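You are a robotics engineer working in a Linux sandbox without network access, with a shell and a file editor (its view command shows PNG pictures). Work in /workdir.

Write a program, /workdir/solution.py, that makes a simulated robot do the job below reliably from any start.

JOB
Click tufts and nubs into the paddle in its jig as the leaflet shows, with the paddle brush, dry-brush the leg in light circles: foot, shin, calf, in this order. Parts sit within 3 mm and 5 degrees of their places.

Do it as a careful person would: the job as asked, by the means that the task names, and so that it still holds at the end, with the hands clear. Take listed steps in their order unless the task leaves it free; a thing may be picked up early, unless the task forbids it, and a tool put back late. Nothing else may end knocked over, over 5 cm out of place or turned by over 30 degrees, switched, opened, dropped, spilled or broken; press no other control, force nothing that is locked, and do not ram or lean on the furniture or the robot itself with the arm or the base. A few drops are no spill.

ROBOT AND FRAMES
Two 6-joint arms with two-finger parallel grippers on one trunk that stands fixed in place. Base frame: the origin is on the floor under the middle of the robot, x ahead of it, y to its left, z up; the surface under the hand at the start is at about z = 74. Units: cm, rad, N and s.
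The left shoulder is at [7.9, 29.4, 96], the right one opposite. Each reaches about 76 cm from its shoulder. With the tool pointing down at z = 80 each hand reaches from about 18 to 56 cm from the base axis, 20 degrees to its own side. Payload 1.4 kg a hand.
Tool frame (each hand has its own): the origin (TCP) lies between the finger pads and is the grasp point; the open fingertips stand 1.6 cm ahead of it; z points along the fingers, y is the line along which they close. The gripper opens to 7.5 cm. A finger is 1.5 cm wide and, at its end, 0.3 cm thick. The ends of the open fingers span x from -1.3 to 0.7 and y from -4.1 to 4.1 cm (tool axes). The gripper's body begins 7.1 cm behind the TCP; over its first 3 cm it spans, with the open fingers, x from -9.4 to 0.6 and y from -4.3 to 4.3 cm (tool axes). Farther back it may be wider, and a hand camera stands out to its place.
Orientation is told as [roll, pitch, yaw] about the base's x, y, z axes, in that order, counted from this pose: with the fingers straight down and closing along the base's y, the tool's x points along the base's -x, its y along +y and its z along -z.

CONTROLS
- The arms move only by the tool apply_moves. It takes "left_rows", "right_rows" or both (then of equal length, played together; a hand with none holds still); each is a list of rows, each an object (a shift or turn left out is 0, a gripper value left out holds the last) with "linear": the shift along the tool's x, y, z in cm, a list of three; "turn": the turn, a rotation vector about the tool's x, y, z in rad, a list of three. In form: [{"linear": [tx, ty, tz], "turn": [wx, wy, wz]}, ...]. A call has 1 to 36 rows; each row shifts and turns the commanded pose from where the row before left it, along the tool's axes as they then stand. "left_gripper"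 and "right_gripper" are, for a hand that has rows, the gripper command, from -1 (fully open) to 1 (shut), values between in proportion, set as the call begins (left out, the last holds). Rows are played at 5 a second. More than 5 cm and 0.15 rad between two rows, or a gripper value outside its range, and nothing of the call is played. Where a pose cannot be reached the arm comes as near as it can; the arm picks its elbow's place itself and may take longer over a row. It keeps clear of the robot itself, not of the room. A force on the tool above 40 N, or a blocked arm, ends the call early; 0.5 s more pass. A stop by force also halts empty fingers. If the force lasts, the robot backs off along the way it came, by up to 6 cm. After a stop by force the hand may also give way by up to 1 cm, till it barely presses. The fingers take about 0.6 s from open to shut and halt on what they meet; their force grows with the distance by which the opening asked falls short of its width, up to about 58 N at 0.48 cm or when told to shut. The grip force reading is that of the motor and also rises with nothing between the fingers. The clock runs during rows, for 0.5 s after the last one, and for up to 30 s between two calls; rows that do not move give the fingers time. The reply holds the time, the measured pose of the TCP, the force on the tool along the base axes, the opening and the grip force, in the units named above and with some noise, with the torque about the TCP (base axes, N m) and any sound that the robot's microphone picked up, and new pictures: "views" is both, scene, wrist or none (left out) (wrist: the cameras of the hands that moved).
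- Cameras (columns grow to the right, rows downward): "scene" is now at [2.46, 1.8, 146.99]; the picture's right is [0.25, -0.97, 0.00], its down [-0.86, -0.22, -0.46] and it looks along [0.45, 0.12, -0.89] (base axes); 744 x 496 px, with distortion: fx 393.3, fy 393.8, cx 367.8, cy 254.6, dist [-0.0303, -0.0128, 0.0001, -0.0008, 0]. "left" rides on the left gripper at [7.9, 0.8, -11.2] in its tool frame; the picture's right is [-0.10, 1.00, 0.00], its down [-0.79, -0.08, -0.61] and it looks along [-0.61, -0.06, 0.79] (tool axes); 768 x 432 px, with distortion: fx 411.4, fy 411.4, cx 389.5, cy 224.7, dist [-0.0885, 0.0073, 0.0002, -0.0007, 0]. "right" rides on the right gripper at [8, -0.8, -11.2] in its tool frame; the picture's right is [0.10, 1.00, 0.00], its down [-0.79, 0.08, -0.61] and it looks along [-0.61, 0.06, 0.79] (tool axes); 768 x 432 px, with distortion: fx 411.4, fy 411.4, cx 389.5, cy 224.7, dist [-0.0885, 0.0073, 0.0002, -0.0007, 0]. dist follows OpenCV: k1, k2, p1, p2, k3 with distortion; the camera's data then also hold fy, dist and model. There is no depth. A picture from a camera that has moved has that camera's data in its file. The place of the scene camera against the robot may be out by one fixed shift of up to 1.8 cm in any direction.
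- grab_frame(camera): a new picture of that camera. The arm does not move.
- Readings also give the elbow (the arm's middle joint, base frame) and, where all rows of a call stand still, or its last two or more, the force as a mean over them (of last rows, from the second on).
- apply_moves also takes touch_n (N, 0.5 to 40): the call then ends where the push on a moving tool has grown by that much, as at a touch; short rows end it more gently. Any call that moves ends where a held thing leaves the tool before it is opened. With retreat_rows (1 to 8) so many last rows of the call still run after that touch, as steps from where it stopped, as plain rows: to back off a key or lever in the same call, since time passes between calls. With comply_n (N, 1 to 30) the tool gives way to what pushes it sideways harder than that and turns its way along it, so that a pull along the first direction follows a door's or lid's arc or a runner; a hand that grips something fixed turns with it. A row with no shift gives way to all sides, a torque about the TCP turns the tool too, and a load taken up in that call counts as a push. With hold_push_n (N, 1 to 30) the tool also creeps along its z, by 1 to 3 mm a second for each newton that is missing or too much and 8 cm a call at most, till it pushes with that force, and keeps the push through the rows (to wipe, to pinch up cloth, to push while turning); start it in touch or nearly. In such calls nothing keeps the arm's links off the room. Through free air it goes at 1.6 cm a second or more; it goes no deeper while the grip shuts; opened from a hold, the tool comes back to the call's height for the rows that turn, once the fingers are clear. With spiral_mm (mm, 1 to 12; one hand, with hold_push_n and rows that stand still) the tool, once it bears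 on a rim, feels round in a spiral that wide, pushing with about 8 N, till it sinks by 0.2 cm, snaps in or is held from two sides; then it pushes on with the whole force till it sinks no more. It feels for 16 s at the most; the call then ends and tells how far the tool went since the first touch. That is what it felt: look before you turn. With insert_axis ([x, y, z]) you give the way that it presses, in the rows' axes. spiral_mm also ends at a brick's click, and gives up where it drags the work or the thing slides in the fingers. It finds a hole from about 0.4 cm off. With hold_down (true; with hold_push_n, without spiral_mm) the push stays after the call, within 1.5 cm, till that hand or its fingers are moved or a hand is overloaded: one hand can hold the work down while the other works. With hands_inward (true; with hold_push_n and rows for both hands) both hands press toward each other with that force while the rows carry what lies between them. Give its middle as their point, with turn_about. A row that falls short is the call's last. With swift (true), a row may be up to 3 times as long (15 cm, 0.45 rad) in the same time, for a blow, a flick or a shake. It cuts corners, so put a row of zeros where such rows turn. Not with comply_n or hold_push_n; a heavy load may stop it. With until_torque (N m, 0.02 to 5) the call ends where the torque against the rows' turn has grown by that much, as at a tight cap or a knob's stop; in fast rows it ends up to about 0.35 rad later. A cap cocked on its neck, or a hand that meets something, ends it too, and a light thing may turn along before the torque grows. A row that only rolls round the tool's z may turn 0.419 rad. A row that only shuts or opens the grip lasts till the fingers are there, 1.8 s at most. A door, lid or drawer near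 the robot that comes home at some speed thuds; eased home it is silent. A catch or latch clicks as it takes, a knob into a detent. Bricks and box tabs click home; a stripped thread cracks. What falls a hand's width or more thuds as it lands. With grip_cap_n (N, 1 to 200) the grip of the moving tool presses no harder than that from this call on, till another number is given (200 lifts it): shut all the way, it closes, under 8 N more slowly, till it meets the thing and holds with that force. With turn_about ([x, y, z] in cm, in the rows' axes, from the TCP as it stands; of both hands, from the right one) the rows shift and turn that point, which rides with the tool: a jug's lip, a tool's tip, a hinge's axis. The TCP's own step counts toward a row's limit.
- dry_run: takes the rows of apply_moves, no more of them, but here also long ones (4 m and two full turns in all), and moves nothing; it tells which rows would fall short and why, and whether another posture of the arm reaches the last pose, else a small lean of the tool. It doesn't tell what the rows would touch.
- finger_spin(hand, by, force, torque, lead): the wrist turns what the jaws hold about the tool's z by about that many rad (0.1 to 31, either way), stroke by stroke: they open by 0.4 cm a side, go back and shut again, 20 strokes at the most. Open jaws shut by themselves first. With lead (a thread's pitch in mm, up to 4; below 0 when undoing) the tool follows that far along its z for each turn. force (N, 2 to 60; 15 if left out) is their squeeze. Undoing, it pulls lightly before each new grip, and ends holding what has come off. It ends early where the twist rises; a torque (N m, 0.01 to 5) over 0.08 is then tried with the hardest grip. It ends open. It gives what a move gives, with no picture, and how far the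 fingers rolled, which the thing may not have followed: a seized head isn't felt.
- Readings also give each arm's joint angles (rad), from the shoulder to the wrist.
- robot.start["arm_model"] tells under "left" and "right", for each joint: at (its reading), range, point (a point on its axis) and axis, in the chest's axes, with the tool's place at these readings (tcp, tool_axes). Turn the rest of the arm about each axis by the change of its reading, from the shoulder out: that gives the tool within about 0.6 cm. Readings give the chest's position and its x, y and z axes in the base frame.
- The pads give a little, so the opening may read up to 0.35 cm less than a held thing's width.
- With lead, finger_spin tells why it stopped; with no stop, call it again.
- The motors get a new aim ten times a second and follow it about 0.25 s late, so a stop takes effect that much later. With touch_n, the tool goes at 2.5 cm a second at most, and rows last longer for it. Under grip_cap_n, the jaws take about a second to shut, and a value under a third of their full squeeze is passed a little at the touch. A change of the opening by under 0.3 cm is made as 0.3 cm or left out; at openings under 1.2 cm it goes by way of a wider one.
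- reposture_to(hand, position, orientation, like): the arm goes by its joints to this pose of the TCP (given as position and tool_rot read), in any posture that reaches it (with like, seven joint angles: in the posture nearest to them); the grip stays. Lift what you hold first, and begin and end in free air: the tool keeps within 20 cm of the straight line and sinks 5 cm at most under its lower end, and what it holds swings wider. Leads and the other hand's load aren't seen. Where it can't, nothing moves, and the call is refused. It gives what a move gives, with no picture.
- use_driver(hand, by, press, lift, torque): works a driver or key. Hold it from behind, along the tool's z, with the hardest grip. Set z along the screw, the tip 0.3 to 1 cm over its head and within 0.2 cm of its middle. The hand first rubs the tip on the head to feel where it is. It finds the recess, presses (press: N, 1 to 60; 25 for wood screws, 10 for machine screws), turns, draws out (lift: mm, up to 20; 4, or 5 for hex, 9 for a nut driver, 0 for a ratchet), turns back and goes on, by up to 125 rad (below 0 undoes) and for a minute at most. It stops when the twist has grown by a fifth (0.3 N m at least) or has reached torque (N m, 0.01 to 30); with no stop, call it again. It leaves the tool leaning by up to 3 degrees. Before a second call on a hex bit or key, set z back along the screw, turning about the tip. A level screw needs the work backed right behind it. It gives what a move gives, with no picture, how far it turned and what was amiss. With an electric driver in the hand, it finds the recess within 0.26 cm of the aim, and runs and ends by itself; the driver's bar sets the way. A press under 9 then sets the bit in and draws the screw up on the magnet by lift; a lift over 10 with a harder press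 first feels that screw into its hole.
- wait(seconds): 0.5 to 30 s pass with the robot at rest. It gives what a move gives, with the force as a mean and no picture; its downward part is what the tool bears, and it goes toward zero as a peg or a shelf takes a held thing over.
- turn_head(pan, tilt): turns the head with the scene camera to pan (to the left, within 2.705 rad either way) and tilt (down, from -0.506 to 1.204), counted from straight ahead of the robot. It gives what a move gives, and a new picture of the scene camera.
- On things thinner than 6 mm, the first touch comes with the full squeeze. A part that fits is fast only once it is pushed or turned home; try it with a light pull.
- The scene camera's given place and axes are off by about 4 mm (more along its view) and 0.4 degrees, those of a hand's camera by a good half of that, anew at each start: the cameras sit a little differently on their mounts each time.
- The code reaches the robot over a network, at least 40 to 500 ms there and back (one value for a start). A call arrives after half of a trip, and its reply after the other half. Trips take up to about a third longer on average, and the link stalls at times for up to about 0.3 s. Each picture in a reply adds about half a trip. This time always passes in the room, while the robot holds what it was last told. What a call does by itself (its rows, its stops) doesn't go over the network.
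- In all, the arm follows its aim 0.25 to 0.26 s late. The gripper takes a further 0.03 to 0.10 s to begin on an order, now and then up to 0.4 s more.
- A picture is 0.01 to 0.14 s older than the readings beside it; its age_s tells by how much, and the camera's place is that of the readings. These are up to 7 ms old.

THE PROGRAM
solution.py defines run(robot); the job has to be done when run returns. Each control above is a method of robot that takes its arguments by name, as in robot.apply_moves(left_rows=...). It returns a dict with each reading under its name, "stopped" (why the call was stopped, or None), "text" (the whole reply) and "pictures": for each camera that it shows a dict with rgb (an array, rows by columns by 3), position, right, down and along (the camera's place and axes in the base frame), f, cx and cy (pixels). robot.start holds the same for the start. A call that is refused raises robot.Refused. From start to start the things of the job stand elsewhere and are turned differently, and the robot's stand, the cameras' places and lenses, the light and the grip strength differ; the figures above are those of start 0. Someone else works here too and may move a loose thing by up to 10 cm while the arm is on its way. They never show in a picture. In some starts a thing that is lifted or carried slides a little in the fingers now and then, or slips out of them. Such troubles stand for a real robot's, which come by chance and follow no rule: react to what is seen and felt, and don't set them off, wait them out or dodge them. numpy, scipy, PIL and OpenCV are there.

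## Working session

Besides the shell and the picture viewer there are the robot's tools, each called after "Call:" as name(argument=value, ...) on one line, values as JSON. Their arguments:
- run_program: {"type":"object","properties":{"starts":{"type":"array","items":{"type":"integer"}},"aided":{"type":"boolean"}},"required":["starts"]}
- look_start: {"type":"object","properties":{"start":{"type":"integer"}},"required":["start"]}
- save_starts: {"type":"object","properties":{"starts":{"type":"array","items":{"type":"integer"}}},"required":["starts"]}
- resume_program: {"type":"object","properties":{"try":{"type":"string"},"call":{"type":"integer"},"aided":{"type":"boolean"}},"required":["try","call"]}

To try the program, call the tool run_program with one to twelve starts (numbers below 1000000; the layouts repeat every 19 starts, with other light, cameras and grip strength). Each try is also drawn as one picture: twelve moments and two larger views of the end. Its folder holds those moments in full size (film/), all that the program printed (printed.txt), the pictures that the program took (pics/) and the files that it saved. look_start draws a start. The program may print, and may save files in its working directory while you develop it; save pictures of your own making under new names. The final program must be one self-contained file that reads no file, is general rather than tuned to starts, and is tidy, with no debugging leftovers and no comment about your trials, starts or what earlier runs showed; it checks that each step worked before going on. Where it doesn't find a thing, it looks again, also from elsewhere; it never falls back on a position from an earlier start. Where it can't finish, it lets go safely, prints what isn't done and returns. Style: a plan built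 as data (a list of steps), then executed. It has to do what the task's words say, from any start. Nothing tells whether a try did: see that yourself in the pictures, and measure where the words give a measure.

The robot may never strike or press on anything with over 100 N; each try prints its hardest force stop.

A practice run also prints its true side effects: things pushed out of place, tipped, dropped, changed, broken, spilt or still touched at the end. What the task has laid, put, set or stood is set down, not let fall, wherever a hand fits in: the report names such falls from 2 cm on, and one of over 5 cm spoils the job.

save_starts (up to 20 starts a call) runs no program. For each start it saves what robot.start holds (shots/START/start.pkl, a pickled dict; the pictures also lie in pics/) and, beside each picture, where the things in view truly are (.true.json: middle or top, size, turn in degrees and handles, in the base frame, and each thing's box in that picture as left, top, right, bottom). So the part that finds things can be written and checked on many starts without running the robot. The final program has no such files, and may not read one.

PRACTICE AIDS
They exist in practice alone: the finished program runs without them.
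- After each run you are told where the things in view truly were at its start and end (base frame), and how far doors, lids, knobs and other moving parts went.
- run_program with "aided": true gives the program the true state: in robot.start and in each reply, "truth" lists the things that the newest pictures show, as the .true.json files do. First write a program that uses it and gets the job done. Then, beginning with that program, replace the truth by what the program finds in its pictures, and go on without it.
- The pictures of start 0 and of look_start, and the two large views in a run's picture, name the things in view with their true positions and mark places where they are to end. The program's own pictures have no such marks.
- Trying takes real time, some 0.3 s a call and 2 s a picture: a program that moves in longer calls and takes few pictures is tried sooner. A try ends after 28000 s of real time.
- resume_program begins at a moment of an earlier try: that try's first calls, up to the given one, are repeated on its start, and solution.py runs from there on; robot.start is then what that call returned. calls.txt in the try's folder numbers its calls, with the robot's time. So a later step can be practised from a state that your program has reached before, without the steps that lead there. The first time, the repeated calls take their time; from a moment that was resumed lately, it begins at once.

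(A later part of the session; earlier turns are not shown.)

View /workdir/v/a.png

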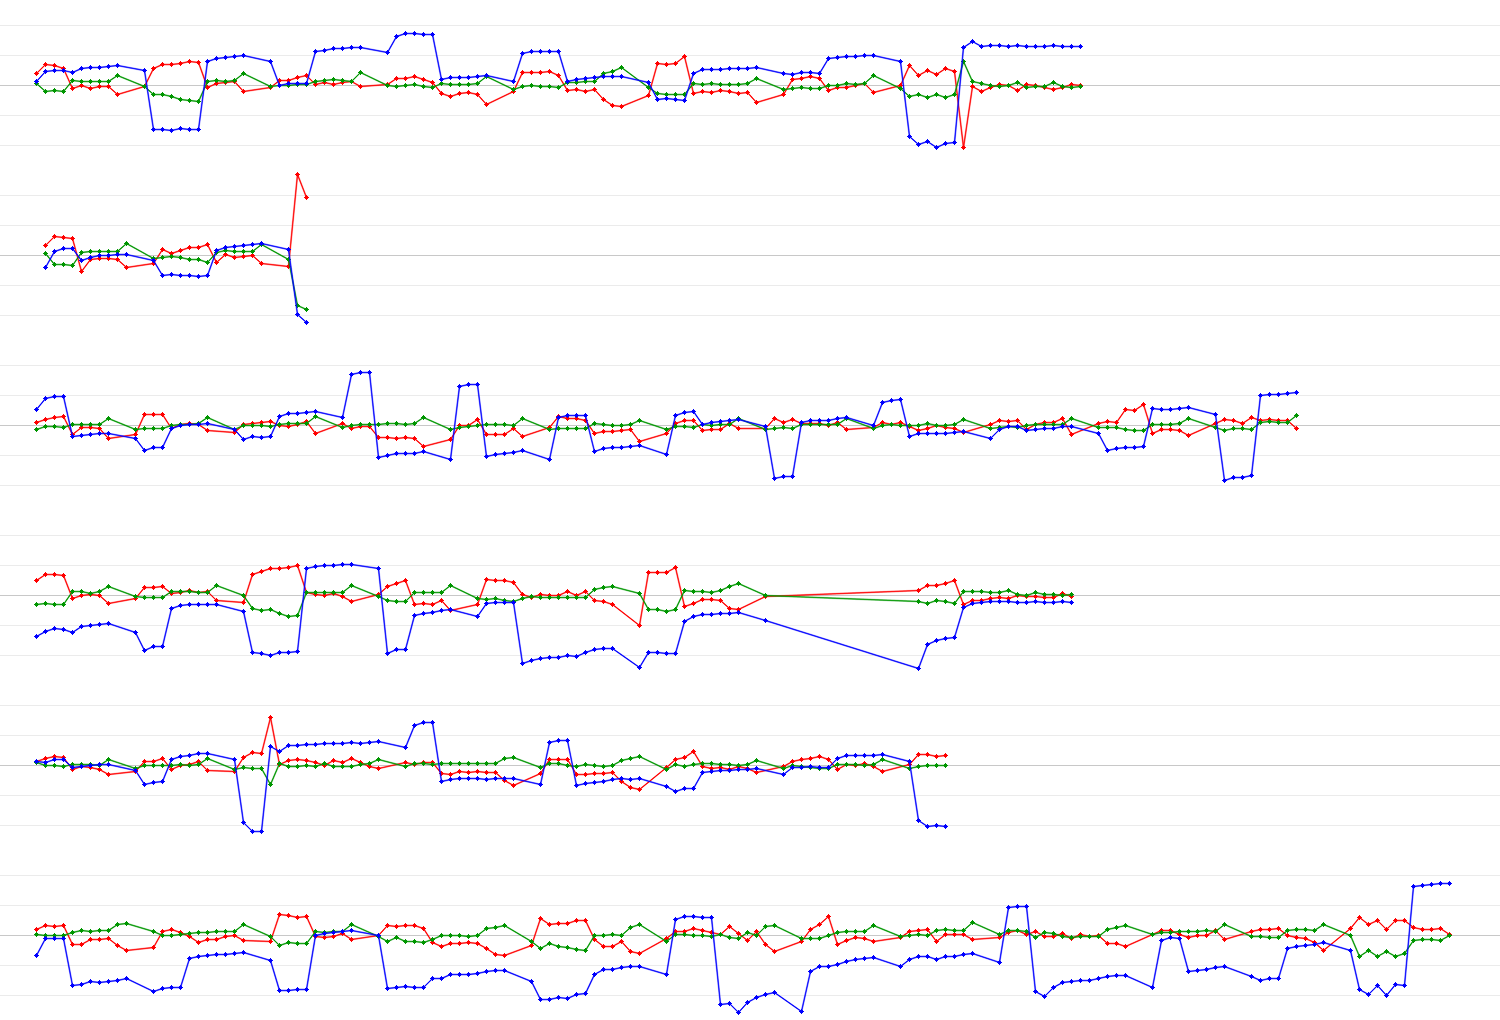

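```bash
cd /workdir; ls; ls dev runs; wc -l dev/p*.py dev/z_debug.py; cat dev/p1_geometry.py dev/p2_vision.py
```

```text
dev
old
pics
runs
shots
solution.py
start0
v
dev:
an2.py
an3.py
an4.py
an5.py
an6.py
an7.py
an8.py
ba.py
build.sh
dbg.py
e1.py
e2.py
e3.py
e4.py
e5.py
j.pkl
jl.py
lib0.py
n.py
p1_geometry.py
p2_vision.py
p3_arm.py
p4_bench.py
p5_assembly.py
p9_plan.py
reach.py
refine.py
replay.py
sheet.py
t1.py
t2.py
t3.py
t4.py
t5.py
t6.py
t7.py
t8.py
views.pkl
z_debug.py

runs:
002_start0
003_start0
004_start0
005_start14
005_start15
005_start4
005_start5
006_start0
006_start1
006_start2
006_start4
007_start0
007_start4
008_start1
008_start12
008_start15
008_start17
008_start2
008_start22
008_start4
008_start8
  171 dev/p1_geometry.py
  154 dev/p2_vision.py
  172 dev/p3_arm.py
  186 dev/p4_bench.py
  177 dev/p5_assembly.py
   18 dev/p9_plan.py
   52 dev/z_debug.py
  930 total
"""Assemble the paddle brush in its jig, dry-brush the practice leg, put the brush back.

The arms' readings are off by degrees, so every fine move is guided by a hand camera:
outlines of a small 3D model are fitted to the picture. Lengths are in cm. The working
frame is the board's: origin under the middle of the jig, x toward the paddle's tip,
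z the height above the floor.
"""
from collections import namedtuple
from itertools import product

import cv2
import numpy as np
from scipy.optimize import linear_sum_assignment
from scipy.spatial.transform import Rotation


class Failed(Exception):
    """A step could not be done."""


# ---------------------------------------------------------------- poses

UP = np.array([0.0, 0.0, 1.0])
TOOL_DOWN = np.diag([-1.0, 1.0, -1.0])
norm = np.linalg.norm


def rot(vector):
    return cv2.Rodrigues(np.array(vector, float))[0]


def rotvec(matrix):
    return Rotation.from_matrix(matrix).as_rotvec()


def pose(place=(0, 0, 0), axes=np.eye(3)):
    out = np.eye(4)
    out[:3, :3], out[:3, 3] = axes, place
    return out


def inverse(frame):
    return pose(-frame[:3, :3].T @ frame[:3, 3], frame[:3, :3].T)


def apply(frame, points):
    return np.asarray(points, float) @ frame[:3, :3].T + frame[:3, 3]


def moved(frame, change):
    """The frame shifted by change[:3] and turned about its own origin by change[3:]."""
    return pose(frame[:3, 3] + change[:3], rot(change[3:]) @ frame[:3, :3])


def gap(start, goal):
    """The change with which moved() takes start to goal."""
    return np.r_[goal[:3, 3] - start[:3, 3], rotvec(goal[:3, :3] @ start[:3, :3].T)]


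def raised(frame, height):
    return pose(UP * height) @ frame


def tool_axes(heading, tilt):
    """Fingers closing level, pointing down and leaning by tilt toward the heading."""
    return rot(UP * heading) @ rot([0, -tilt, 0]) @ TOOL_DOWN


def heading_of(vector):
    return float(np.arctan2(vector[1], vector[0]))


def angle_between(a, b):
    return float(np.arctan2(norm(np.cross(a, b)), np.dot(a, b)))


# ---------------------------------------------------------------- the things' shapes

BOARD_Z, PLATE_Z, FACE_Z = 75.4, 76.6, 78.2   # tops of the board, of rack and jig, of the paddle
PEG = 0.7                                     # length of a part's peg
HEIGHT = {"nub": 2.6, "pale": 3.3, "dark": 3.3}
WIDTH = {"nub": 1.4, "pale": 1.8, "dark": 1.8}
HOLES = {
    "middle far": (2.2, 0), "middle": (0, 0), "middle near": (-2.2, 0), "tip": (4.93, 0),
    "first left": (3.55, 1.84), "first right": (3.55, -1.84),
    "second left": (1.29, 2.53), "second right": (1.29, -2.53),
    "third left": (-1.12, 2.49), "third right": (-1.12, -2.49),
    "fourth left": (-3.32, 1.71), "fourth right": (-3.32, -1.71),
}
LEAFLET = (   # which part goes where, in the leaflet's order
    [("nub", hole) for hole in ("middle far", "middle", "middle near")] + [("pale", "tip")]
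    + [("dark", f"{pair} {side}") for pair in ("first", "third") for side in ("right", "left")]
    + [("pale", f"{pair} {side}") for pair in ("second", "fourth") for side in ("right", "left")])
SOCKETS = [(x, y) for x in (-14.3, -6.8, 0.7) for y in (-11.5, -17.0, -22.5, -28.0)]
IN_JIG = pose((0, 0, FACE_Z))                 # the paddle's frame lies on its face
COLOUR = {
    "wood": (215, 175, 115), "hole": (35, 25, 22), "plate": (115, 115, 113),
    "shade": (55, 57, 58), "board": (170, 190, 205), "brass": (165, 120, 35),
    "pale": (195, 175, 120), "dark": (60, 40, 35), "nub": (30, 125, 115), "finger": (45, 43, 40),
}

# A convex piece: its corner points, its colour and how far its outline is trusted.
Solid = namedtuple("Solid", "name points colour trust")


def ring(x, y, z, rx, ry=None, count=28):
    turn = np.arange(count) * 2 * np.pi / count
    return np.c_[x + rx * np.cos(turn), y + (ry or rx) * np.sin(turn), np.full(count, z)]


def rounded(x0, x1, y0, y1, z, radius):
    """Points round a rectangle with rounded corners, also along its sides."""
    xs, ys = np.linspace(x0 + radius, x1 - radius, 16), np.linspace(y0 + radius, y1 - radius, 16)
    corners = [ring(x, y, z, radius, count=16) for x in xs[[0, -1]] for y in ys[[0, -1]]]
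    sides = [(x, y, z) for x in xs for y in (y0, y1)] + [(x, y, z) for x in (x0, x1) for y in ys]
    return np.vstack(corners + [sides])


def turned(*profile):
    return np.vstack([ring(0, 0, z, radius) for z, radius in profile])


def placed(solids, frame, name=None):
    return [s._replace(points=apply(frame, s.points), name=s.name if name is None else name) for s in solids]


def masking(solids):
    return [s._replace(trust=0) for s in solids]


def tuft_solids(kind):
    return [Solid("peg", turned((0, 0.42), (0.1, 0.5), (PEG, 0.5)), "brass", 1),
            Solid("ferrule", turned((PEG, 0.73), (1.4, 0.73)), "brass", 1),
            Solid("head", turned((1.4, 0.69), (3.25, 0.93)), kind, 0.4)]


PART = {   # a part's frame lies on the end of its peg
    "pale": tuft_solids("pale"), "dark": tuft_solids("dark"),
    "nub": [Solid("peg", turned((0, 0.42), (0.1, 0.5), (PEG, 0.5)), "nub", 1),
            Solid("head", turned((PEG, 0.69), (2.12, 0.69), (2.35, 0.54), (2.52, 0.37)), "nub", 1)],
}
RACK, JIG = (-16.78, 3.2, -30.75, -8.82), (-6.78, 7.18, -4.97, 4.97)
BOARD = (
    [Solid("rack side", np.vstack([rounded(*RACK, z, 0.8) for z in (BOARD_Z, PLATE_Z - 0.1)]), "shade", 0),
     Solid("jig side", np.vstack([rounded(*JIG, z, 0.2) for z in (BOARD_Z, PLATE_Z - 0.1)]), "shade", 0),
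     Solid("rack", rounded(*RACK, PLATE_Z - 0.12, 0.8), "plate", 0.4),
     Solid("jig", rounded(*JIG, PLATE_Z - 0.06, 0.2), "plate", 0.4)]
    + [Solid("socket", ring(x, y, PLATE_Z, 0.68), "shade", 0.7) for x, y in SOCKETS]
    + [Solid("pin", turned((PLATE_Z, 0.37), (77.44, 0.37)) + (x, y, 0), "brass", 0.7)
       for x in (-4.09, 4.09) for y in (-3.52, 3.52)])
PADDLE = (
    [Solid("handle", np.vstack([rounded(-20.15, -5, -half, half, z, 0.4)
                                for z, half in ((0, 0.9), (-0.35, 1.21), (-1.2, 1.21), (-1.55, 0.9))]), "wood", 0.3),
     Solid("paddle", np.vstack([ring(0.2, 0, z, 6.06 - inset, 3.96 - inset, 64)
                                for z, inset in ((0, 0.23), (-0.25, 0), (-1.3, 0), (-1.6, 0.3))]), "wood", 0.5)]
    + [Solid("hole " + name, ring(x, y, 0, 0.64), "hole", 1) for name, (x, y) in HOLES.items()])


def finger_solids(opening):
    """The gripper in its tool frame, from cross sections (z, back x, front x, thickness)."""
    sections = [(1.5, -0.57, 0.62, 0.28), (-1.41, -2.81, 0.68, 0.75), (-5.4, -5.6, 0.9, 2.7), (-9, -8, 0.9, 2.7)]
    solids = []
    for side in (-1, 1):
        for name, pieces, trust in (("fingertip", sections[:2], 1), ("finger", sections[1:], 0)):
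            points = [(x, side * (opening / 2 + y), z) for z, back, front, thick in pieces
                      for x in (back, front) for y in (0, thick)]
            solids.append(Solid(name, np.array(points), "finger", trust))
    body = [(x, y, z) for x in (-9, 1.2) for y in (-4, 4) for z in (-6.6, -9)]
    return solids + [Solid("body", np.array(body, float), "finger", 0)]


# ---------------------------------------------------------------- fitting outlines to pictures

CHANNELS = np.array([[0.25, 0.25, 0.25], [0.7, 0, -0.7], [0.45, -0.9, 0.45]], np.float32)
EDGE = 3.0    # the slope of colour, per pixel, from which an edge counts

# Samples of a model's visible outlines, with the change of colour expected across each.
Outline = namedtuple("Outline", "points pixels normals contrast trust owner")
# A fitted pose, the share of the outline that was found, and that share and its count by name.
Fit = namedtuple("Fit", "frame support by_name")


class View:
    """A picture with its distortion taken out."""

    def __init__(self, picture):
        self.focal = np.array([picture["f"], picture.get("fy", picture["f"])])
        self.centre = np.array([picture["cx"], picture["cy"]])
        matrix = np.array([[self.focal[0], 0, self.centre[0]], [0, self.focal[1], self.centre[1]], [0, 0, 1]])
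        self.rgb = cv2.undistort(np.ascontiguousarray(picture["rgb"], np.uint8), matrix,
                                 np.array(picture.get("dist", np.zeros(5)), float))
        self.size = np.array(self.rgb.shape[1::-1])
        axes = np.array([picture["right"], picture["down"], picture["along"]], float).T
        self.frame = pose(picture["position"], Rotation.from_matrix(axes).as_matrix())
        self.colours = cv2.GaussianBlur(cv2.transform(self.rgb.astype(np.float32), CHANNELS), (0, 0), 0.9)

    def project(self, points):
        return points[..., :2] / points[..., 2:] * self.focal + self.centre

    def rays(self, pixels):
        flat = (np.asarray(pixels, float) - self.centre) / self.focal
        return np.concatenate([flat, np.ones(flat.shape[:-1] + (1,))], -1)

    def inside(self, pixels, margin=5):
        return np.all((pixels >= margin) & (pixels < self.size - margin), -1)

    def sample(self, pixels):
        return cv2.remap(self.colours, pixels.astype(np.float32), None, cv2.INTER_LINEAR,
                         borderMode=cv2.BORDER_REPLICATE)

    def paint(self, solids):
        """Paints solids (camera frame, hindmost first): who owns each pixel, and their hulls."""
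        owners = np.full(self.rgb.shape[:2], len(solids), np.uint8)
        hulls = {}
        for index, solid in enumerate(solids):
            points = solid.points[solid.points[:, 2] > 1.5]
            if len(points) < 3:
                continue
            pixels = self.project(points)
            if np.any(pixels.max(0) < 0) or np.any(pixels.min(0) > self.size):
                continue
            hull = cv2.convexHull(pixels.astype(np.float32), returnPoints=False)[:, 0]
            cv2.fillConvexPoly(owners, np.round(pixels[hull] * 8).astype(np.int32), index, shift=3)
            hulls[index] = points[np.r_[hull, hull[0]]]
        return owners, hulls

    def outline(self, solids, spacing, backdrop):
        owners, hulls = self.paint(solids)
        rows = [np.zeros((0, 6))]
        for index, corners in hulls.items():
            if not solids[index].trust:
                continue
            pixels = self.project(corners)
            sides = np.diff(pixels, axis=0)
            lengths = norm(sides, axis=1) + 1e-9
            along = np.r_[0, np.cumsum(lengths)]
            at = np.arange(0.5, along[-1], spacing / solids[index].trust ** 0.5)
            side = np.searchsorted(along, at) - 1
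            share = ((at - along[side]) / lengths[side])[:, None]
            near, far = (1 - share) / corners[side, 2:], share / corners[side + 1, 2:]
            points = (near * corners[side] + far * corners[side + 1]) / (near + far)
            normals = sides[side, ::-1] * (1, -1) / lengths[side, None]
            rows.append(np.c_[points, normals, np.full(len(at), index)])
        rows = np.vstack(rows)
        rows = rows[self.inside(self.project(rows[:, :3]))]
        points, normals, owner = rows[:, :3], rows[:, 3:5], rows[:, 5].astype(int)
        pixels = self.project(points)
        inner, outer, beyond = (owners[tuple(np.round(pixels + normals * step).astype(int).T[::-1])]
                                for step in (-2, 2, 4))
        colours = np.array([COLOUR[s.colour] for s in solids] + [COLOUR[backdrop]]) @ CHANNELS.T
        contrast = colours[outer] - colours[owner]
        strength = norm(contrast, axis=1)
        keep = (inner == owner) & (strength > 25)
        for other in (outer, beyond):
            keep &= (other < owner) | (other == len(solids))
        trust = np.array([s.trust for s in solids])[owner]
        return Outline(points[keep], pixels[keep], normals[keep],
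                       contrast[keep] / strength[keep, None], trust[keep], owner[keep])

    def best_shift(self, outline, reach):
        """The shift in the picture that lays the outline on most edges."""
        pick = slice(None, None, 1 + len(outline.pixels) // 250)
        steps = np.arange(-reach, reach + 1, 3.0)
        shifts = np.stack(np.meshgrid(steps, steps), -1).reshape(-1, 2)
        at, across = outline.pixels[pick, None] + shifts, 2.5 * outline.normals[pick, None]
        change = np.einsum("nsc,nc->ns", self.sample(at + across) - self.sample(at - across), outline.contrast[pick])
        score = outline.trust[pick] @ np.clip(change, -10, 35)
        return shifts[np.argmax(score * (1 - 0.1 * (norm(shifts, axis=1) / reach) ** 2))]

    def edges(self, outline, reach, shift=0):
        """The best edge on each sample's normal, and whether it is a clear one."""
        steps = np.arange(-reach - 2, reach + 3.0)
        start = outline.pixels + shift
        profile = np.einsum("nsc,nc->ns", self.sample(start[:, None] + outline.normals[:, None] * steps[:, None]),
                            outline.contrast)
        slope = (profile[:, 2:] - profile[:, :-2]) / 2
        before, here, after = slope[:, :-2], slope[:, 1:-1], slope[:, 2:]
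        merit = np.where((here >= before) & (here > after), here, 0) / (1 + (steps[2:-2] / reach) ** 2)
        best = np.arange(len(start)), merit.argmax(1)
        bend = np.minimum(before[best] - 2 * here[best] + after[best], -1e-3)
        offset = steps[2:-2][best[1]] + np.clip(0.5 * (before[best] - after[best]) / bend, -1, 1)
        return start + outline.normals * offset[:, None], (merit[best] > 0) & (here[best] > EDGE)

    def fit(self, solids, guess, freedom, reach=0, behind=(), front=(), spacing=4.0, backdrop="board"):
        """Fits a rigid model's pose (camera frame). The columns of freedom are the changes of
        the guess to be expected; behind and front are other solids, in the camera frame."""
        amounts = np.zeros(freedom.shape[1])
        frame = guess
        for stage, width in enumerate((7, 5, 3, 2)):
            scene = masking(behind) + placed(solids, frame) + masking(front)
            outline = self.outline(scene, spacing, backdrop)
            if len(outline.pixels) < 8:
                return Fit(guess, 0.0, {})
            shift = self.best_shift(outline, reach) if reach and stage == 0 else 0
            targets, clear = self.edges(outline, width, shift)
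            own = apply(inverse(frame), outline.points)
            for scale in (50.0, width / 2, width / 3, width / 3)[min(stage, 1):]:
                points = apply(frame, own)
                misses = np.sum((targets - self.project(points)) * outline.normals, 1)
                sideways = outline.normals * self.focal / points[:, 2:]
                pull = np.c_[sideways, -np.sum(sideways * points[:, :2], 1) / points[:, 2]]
                slopes = np.c_[pull, np.cross(points - frame[:3, 3], pull)] @ freedom
                weighted = slopes.T * (clear * outline.trust / (1 + (misses / scale) ** 2))
                amounts += np.linalg.solve(weighted @ slopes + np.eye(len(amounts)), weighted @ misses - amounts)
                frame = moved(guess, freedom @ amounts)
        found = clear & (np.abs(misses) < 1.5)
        names = [scene[index].name for index in outline.owner]
        by_name = {}
        for name in set(names):
            mine = found[[other == name for other in names]]
            by_name[name] = (float(mine.mean()), len(mine))
        return Fit(frame, float(np.average(found, weights=outline.trust)), by_name)


def leeway(shift, turn, axes=np.eye(3), lever=(0, 0, 0)):
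    """Freedom for View.fit: shifts along and turns about the axes; lever leads from the
    turns' pivot to the model's origin."""
    turns = axes * turn
    return np.block([[axes * shift, np.cross(turns.T, lever).T], [np.zeros((3, 3)), turns]])


def far_first(solids, eye):
    return sorted(solids, key=lambda s: -norm(s.points.mean(0) - eye))
```

```bash
cd /workdir; cat dev/p3_arm.py dev/p4_bench.py
```

```text
# ---------------------------------------------------------------- the arms

JOINTS = [0, 1, 3, 4, 5, 6]           # the third reading belongs to no joint
FINGERTIP = np.array([0, 0, 1.55])
WIDE = 7.5                            # the widest opening


class Link:
    """The robot's controls and its newest readings."""

    def __init__(self, robot):
        self.robot, self.reply = robot, robot.start

    def __call__(self, control, **arguments):
        try:
            self.reply = {**self.reply, **getattr(self.robot, control)(**arguments)}
        except self.robot.Refused as refusal:
            raise Failed(f"{control} was refused: {refusal}") from None
        return self.reply

    def view(self, camera):
        if camera not in self.reply["pictures"]:
            self("grab_frame", camera=camera)
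        return View(self.reply["pictures"][camera])


class Arm:
    """One arm. Goals are true poses in the board's frame; moves are queued, then played."""

    def __init__(self, link, side):
        self.link, self.side = link, side
        model, chest = link.reply["arm_model"][side], np.array(link.reply["chest position"], float)
        self.zero, self.limits, pivots, axes = (np.array(model[key], float)[JOINTS]
                                                for key in ("at", "range", "point", "axis"))
        self.pivots, self.axes = pivots + chest, axes / norm(axes, axis=1, keepdims=True)
        self.zero_tool = pose(model["tcp"] + chest, Rotation.from_matrix(np.array(model["tool_axes"]).T).as_matrix())
        self.base = pose()              # the robot's base, seen from the board
        self.offsets = np.zeros(6)      # what the true joint angles have beyond their readings
        self.doubt = np.diag(np.r_[0.02, 0.012, 0.012, 0.07, 0.07, 0.07, 1.5, 1.5, 1.0] ** 2)
        self.slack = np.zeros(6)        # what the last picture showed beyond base and offsets
        self.joints = self.aim = self.solve(self.read, self.zero)[0]    # as read and as commanded
        self.command, self.rows = self.read, []
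        self.eye = inverse(self.read) @ link.view(side).frame
        self.seen_from = None           # where the tool was when it last saw the board

    # ---- readings

    def reading(self, name):
        return np.array(self.link.reply[f"{self.side}_{name}"], float)

    @property
    def read(self):
        axes = Rotation.from_euler("xyz", self.reading("tool_rot")).as_matrix() @ TOOL_DOWN
        return pose(self.reading("position"), axes)

    @property
    def opening(self):
        return float(self.reading("opening"))

    @property
    def frame(self):
        return moved(self.base @ self.forward(self.joints + self.offsets)[0], self.slack)

    @property
    def camera(self):
        return self.frame @ self.eye

    def bearing(self, place):
        """The heading from the shoulder to a place."""
        return heading_of(np.asarray(place)[:2] - apply(self.base, self.pivots[0])[:2])

    # ---- kinematics

    def forward(self, joints):
        """The tool's pose and Jacobian in the base frame."""
        chain, pivots, axes = pose(), [], []
        for pivot, axis, angle in zip(self.pivots, self.axes, joints - self.zero):
            pivots.append(apply(chain, pivot))
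            axes.append(chain[:3, :3] @ axis)
            turn = chain[:3, :3] @ rot(axis * angle)
            chain = pose(pivots[-1] - turn @ pivot, turn)
        tool = chain @ self.zero_tool
        return tool, np.hstack([np.cross(axes, tool[:3, 3] - pivots), axes]).T

    def solve(self, tool, joints, offsets=0.0, margin=0.0):
        """The joint readings that come nearest to a pose in the base frame, and whether they reach
        it. They keep a margin from their limits, and more from a straight elbow."""
        weights = np.array([1, 1, 1, 20, 20, 20])
        low, high = self.limits[:, 0] + margin + (0, 0, 0.38 * (margin > 0), 0, 0, 0), self.limits[:, 1] - margin
        for _ in range(25):
            reached, jacobian = self.forward(joints + offsets)
            miss, jacobian = gap(reached, tool) * weights, jacobian * weights[:, None]
            if norm(miss) < 2e-3:
                break
            step = np.linalg.solve(jacobian.T @ jacobian + 0.3 * np.eye(6), jacobian.T @ miss)
            joints = np.clip(joints + step * min(1, 0.4 / np.abs(step).max()), low, high)
        return joints, norm(miss) < 0.02

    def joints_for(self, goal, margin=0.04):
        return self.solve(inverse(self.base) @ moved(goal, -self.slack), self.aim, self.offsets, margin)

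    def reaches(self, goal):
        return self.joints_for(goal, 0.16)[1]

    def correct(self, seen):
        """Kalman update of the joint offsets and of the base's place from a seen tool pose."""
        change, base = np.zeros(9), self.base
        for _ in range(3):
            tool, jacobian = self.forward(self.joints + self.offsets + change[:6])
            slopes = np.hstack([np.kron(np.eye(2), base[:3, :3]) @ jacobian, np.eye(6, 3)])
            noise = np.diag(np.repeat([0.15, 0.008], 3) ** 2)
            gain = self.doubt @ slopes.T @ np.linalg.inv(slopes @ self.doubt @ slopes.T + noise)
            change = gain @ (gap(pose(change[6:]) @ base @ tool, seen) + slopes @ change)
        self.offsets, self.base = self.offsets + change[:6], pose(change[6:]) @ base
        self.doubt += np.diag(np.repeat([0.001, 0.006, 0.01], 3) ** 2) - gain @ slopes @ self.doubt
        self.slack = gap(self.base @ self.forward(self.joints + self.offsets)[0], seen)
        self.seen_from = seen[:3, 3]

    # ---- moves

    def queue(self, end, pace=1.0):
        """Rows to a commanded pose, as straight as the arm can go; pace is the share of full speed."""
        start, change = self.command, gap(self.command, end)
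        count = max(1, int(np.ceil(max(norm(change[:3]) / 4.5, norm(change[3:]) / 0.135) / pace)))
        for share in np.arange(1, count + 1) / count:
            self.aim = self.solve(moved(start, change * share), self.aim, margin=0.03)[0]
            step = gap(pose(), inverse(self.command) @ self.forward(self.aim)[0])
            step /= max(1, norm(step[:3]) / 4.95, norm(step[3:]) / 0.149)
            self.command = self.command @ moved(pose(), step)
            self.rows.append({"linear": step[:3].tolist(), "turn": step[3:].tolist()})
        return self

    def pause(self, rows=1):
        self.rows += [{"linear": [0, 0, 0]}] * rows
        return self

    def to(self, goal, pace=1.0):
        return self.queue(self.forward(self.joints_for(goal)[0])[0], pace)

    def shift(self, way, pace=0.4):
        return self.queue(pose(way @ self.base[:3, :3]) @ self.command, pace)

    def rise(self, height, pace=0.4):
        return self.shift(UP * height, pace)

    def nudge(self, goal, point=FINGERTIP, pace=0.15):
        """Changes the command by what a point of the tool lacks to its place at the goal. The
        arm overdoes small steps outward and inward, and small turns only unsettle it."""
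        way, turn = self.miss(goal, point), gap(self.frame, goal)[3:] @ self.base[:3, :3]
        outward = rot(UP * self.bearing(goal[:3, 3]))[:, 0]
        way = (way - outward * np.clip(0.35 * way @ outward, -0.1, 0.1)) @ self.base[:3, :3]
        axes = rot(turn * (norm(turn) > 0.04)) @ self.command[:3, :3]
        return self.queue(pose(apply(self.command, point) + way - axes @ point, axes), pace).pause()

    def play(self, opening=None, **options):
        """Plays the queued rows and sets the opening as they begin; True if nothing stopped them."""
        rows, self.rows = self.rows or self.pause().rows, []
        if opening is not None:
            options[self.side + "_gripper"] = float(np.clip(1 - 2 * opening / WIDE, -1, 1))
        for first in range(0, len(rows), 36):
            reply = self.link("apply_moves", **{self.side + "_rows": rows[first:first + 36]}, **options)
            self.joints = self.solve(self.read, self.reading("joint angles")[JOINTS])[0]
            if reply["stopped"] or "out of reach" in reply["text"] or "now the measured" in reply["text"]:
                self.command, self.aim = self.read, self.joints
                return False
        return True

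    def miss(self, goal, point=FINGERTIP):
        """From where a point of the tool is to where it would be at the goal."""
        return apply(goal, point) - apply(self.frame, point)


# ---------------------------------------------------------------- where everything is

class Thing:
    """Something loose. It rides with its holder (an arm or the paddle), if it has one."""

    def __init__(self, kind, frame):
        self.kind, self.holder, self.offset = kind, None, frame

    @property
    def frame(self):
        return self.holder.frame @ self.offset if self.holder else self.offset

    def put(self, frame, holder=None):
        self.holder, self.offset = holder, inverse(holder.frame) @ frame if holder else frame


def level(shift, turn):
    """Shifts and turns, as for leeway(), of something that slides on a level surface."""
    return np.array([shift, shift, 0]), turn * UP


class Bench:
    """What is known of the robot and the things, kept up to date from pictures."""

    def __init__(self, robot):
        self.link = Link(robot)
        self.left, self.right = self.arms = Arm(self.link, "left"), Arm(self.link, "right")
        self.paddle = Thing("paddle", IN_JIG)
        self.parts = []
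        self.filled = {}                # hole name: the part that was clicked into it
        self.view = self.viewer = None  # the newest hand picture and the arm that took it

    def other(self, arm):
        return self.right if arm is self.left else self.left

    def part_solids(self, parts, eye):
        solids = []
        for part in sorted(parts, key=lambda p: -norm(p.frame[:3, 3] - eye)):
            pieces = PART[part.kind] if part.holder in self.arms else PART[part.kind][1:]
            solids += far_first(placed(pieces, part.frame, part), eye)
        return solids

    def fit(self, solids, origin, freedom, reach=0, behind=(), front=(), **options):
        """Fits solids to the newest hand picture. All is in the board's frame, the result too:
        where the frame origin goes with them. freedom is the arguments of leeway()."""
        camera = self.viewer.camera
        back = inverse(camera)
        fit = self.view.fit(placed(solids, inverse(origin)), back @ origin,
                            np.kron(np.eye(2), back[:3, :3]) @ leeway(*freedom), reach,
                            placed(behind, back), placed(front, back), **options)
        return fit._replace(frame=camera @ fit.frame)

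    def layers(self):
        """The solids of the board, the paddle and the viewing hand, each with its parts."""
        arm = self.viewer
        eye = arm.camera[:3, 3]
        loose, fitted, held = (self.part_solids([p for p in self.parts if p.holder is holder], eye)
                               for holder in (None, self.paddle, arm))
        return (BOARD + loose, placed(PADDLE, self.paddle.frame) + fitted,
                placed(finger_solids(arm.opening), arm.frame) + held)

    def look(self, arm):
        """Finds from a new picture where the hand truly is, and how the paddle lies in its jig."""
        self.view, self.viewer = self.link.view(arm.side), arm
        known = arm.seen_from is not None and norm(arm.frame[:3, 3] - arm.seen_from) < 40
        for reaches in ((15,), (60, 9))[not known:] + ((120, 21, 9),):
            if self.find_hand(reaches):
                break
        else:
            return False
        if norm(arm.frame[:2, 3]) < 12:
            board, paddle, hand = self.layers()
            on_board = self.fit(board, IN_JIG, level(0.2, 0.015), 6, front=paddle + hand)
            on_paddle = self.fit(paddle, self.paddle.frame, level(0.2, 0.015), 6, board, hand)
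            if min(on_board.support, on_paddle.support) > 0.45:
                self.paddle.put(IN_JIG @ inverse(on_board.frame) @ on_paddle.frame)
                self.find_hand((6,))
        return True

    def find_hand(self, reaches):
        arm = self.viewer
        board, paddle, hand = self.layers()
        tool, shown = arm.frame, pose()
        for reach in reaches:
            fit = self.fit(placed(board + paddle, shown), tool, (1, 0.05), reach, front=hand)
            shown = fit.frame @ inverse(tool) @ shown
        if fit.support > 0.5:
            arm.correct(inverse(shown) @ tool)
        return fit.support > 0.5

    def fit_part(self, part, freedom, reach=0):
        """Fits one part, turning it about its head, to the newest hand picture."""
        arm = self.viewer
        eye = arm.camera[:3, 3]
        solids = self.part_solids(self.parts, eye)
        mine = [index for index, solid in enumerate(solids) if solid.name is part]
        behind = (BOARD + placed(PADDLE, self.paddle.frame) + solids[:mine[0]]
                  + placed(finger_solids(arm.opening), arm.frame))
        return self.fit(solids[mine[0]:mine[-1] + 1], part.frame, freedom, reach, behind, solids[mine[-1] + 1:],
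                        spacing=2.0)


def park(bench, arm):
    """Takes the open hand up and out to its own side."""
    side = np.sign(arm.pivots[0, 1])
    spot = pose(arm.pivots[0] + (21, 15 * side, 6), tool_axes(0.6 * side, 0.1))
    if norm(gap(arm.command, spot)) > 1:
        arm.rise(np.clip(spot[2, 3] - 4 - arm.command[2, 3], 0, 6), 0.7).queue(spot).play()


def search_from_above(view, camera, sketch, height, turns):
    """The level pose at which a sketch (solids, lowest first) best matches the picture."""
    pitch = 0.5
    low, high = sketch[0].points.min(0)[:2], sketch[0].points.max(0)[:2]
    pattern = np.zeros((*np.round((high - low) / pitch).astype(int), 3), np.float32)
    for solid in sketch:
        corners = np.round((solid.points[:, :2] - low)[:, ::-1] / pitch * 8).astype(np.int32)
        cv2.fillConvexPoly(pattern, cv2.convexHull(corners), (CHANNELS @ COLOUR[solid.colour]).tolist(), shift=3)
    middle = camera[:3, 3] + camera[:3, 2] * (height - camera[2, 3]) / camera[2, 2]
    steps = np.arange(-70, 70, pitch)
    grid = np.stack(np.meshgrid(steps, steps, [height], indexing="ij"), -1)[:, :, 0]
    found = []
    for turn in turns:
        frame = pose((*middle[:2], 0), rot(UP * turn))
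        points = apply(inverse(camera) @ frame, grid)
        points[..., 2] = np.maximum(points[..., 2], 1)
        match = cv2.matchTemplate(view.sample(view.project(points)), pattern, cv2.TM_CCOEFF_NORMED)
        row, column = np.unravel_index(match.argmax(), match.shape)
        found.append((match.max(), frame @ pose((steps[row] - low[0], steps[column] - low[1], 0))))
    return max(found, key=lambda entry: entry[0])[1]


def board_in(view):
    """The board's pose in the scene camera's frame, or None."""
    model = BOARD + placed(PADDLE, IN_JIG)
    sketch = [Solid("board", rounded(-21, 8, -32, 7, BOARD_Z, 0.1), "board", 0)] + model
    frame = inverse(view.frame) @ search_from_above(view, view.frame, sketch, PLATE_Z, np.arange(-0.8, 0.81, 0.08))
    for reach in (12, 3):
        fit = view.fit(model, frame, leeway(1.5, np.array([0.004, 0.004, 0.05]), frame[:3, :3], -frame[:3, 2] * PLATE_Z),
                       reach, spacing=2.0)
        frame = fit.frame
    plain = min(fit.by_name.get(name, (0, 0))[0] for name in ("rack", "jig", "paddle")) > 0.7
    return frame if plain else None


def colour_at(view, back, points):
    """The middling colour at some points of the board's frame."""
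    pixels = np.clip(view.project(apply(back, points)), 0, view.size - 1)
    return np.median(view.rgb[tuple(np.round(pixels).astype(int).T[::-1])], axis=0)


def unlikeness(colour, plate, kind):
    """How far a colour, taken against that of the grey rack, is from a kind's."""
    ratio = np.log((colour + 15) / (plate + 15) * np.add(COLOUR["plate"], 15) / np.add(COLOUR[kind], 15))
    return norm(ratio - 0.6 * ratio.mean())


def find_board(bench):
    """Finds the board and what stands in the rack, and where each hand camera truly sits."""
    for arm in bench.arms:
        fit = bench.link.view(arm.side).fit(finger_solids(arm.opening), inverse(arm.eye), leeway(0.17, 0.001), 12,
                                            backdrop="plate")
        if fit.support > 0.5:
            arm.eye = inverse(fit.frame)
    for arm in bench.arms:
        park(bench, arm)
    pan, tilt = bench.link.reply["head pan, tilt"]
    for aside, down in ((0, 0), (0.3, -0.1), (-0.3, -0.1), (0.7, -0.2), (-0.7, -0.2), (0, -0.4)):
        bench.link("turn_head", pan=float(pan + aside), tilt=float(min(tilt + down, 1.2)))
        view = bench.link.view("scene")
        board = board_in(view)
        if board is not None:
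            break
    else:
        raise Failed("the board is not to be seen")
    for arm in bench.arms:
        seen = view.frame @ board @ IN_JIG
        arm.base = IN_JIG @ inverse(pose(seen[:3, 3], rot(UP * heading_of(seen[:3, 0]))))
    kinds = [kind for kind, _ in LEAFLET]
    costs = [[unlikeness(colour_at(view, board, ring(x, y, PLATE_Z + 1.6, 0.25)),
                         colour_at(view, board, ring(x, y, PLATE_Z, 2.2)), kind) for kind in kinds]
             for x, y in SOCKETS]
    bench.parts = [Thing(kinds[column], pose((*SOCKETS[row], PLATE_Z - PEG)))
                   for row, column in zip(*linear_sum_assignment(costs))]
```

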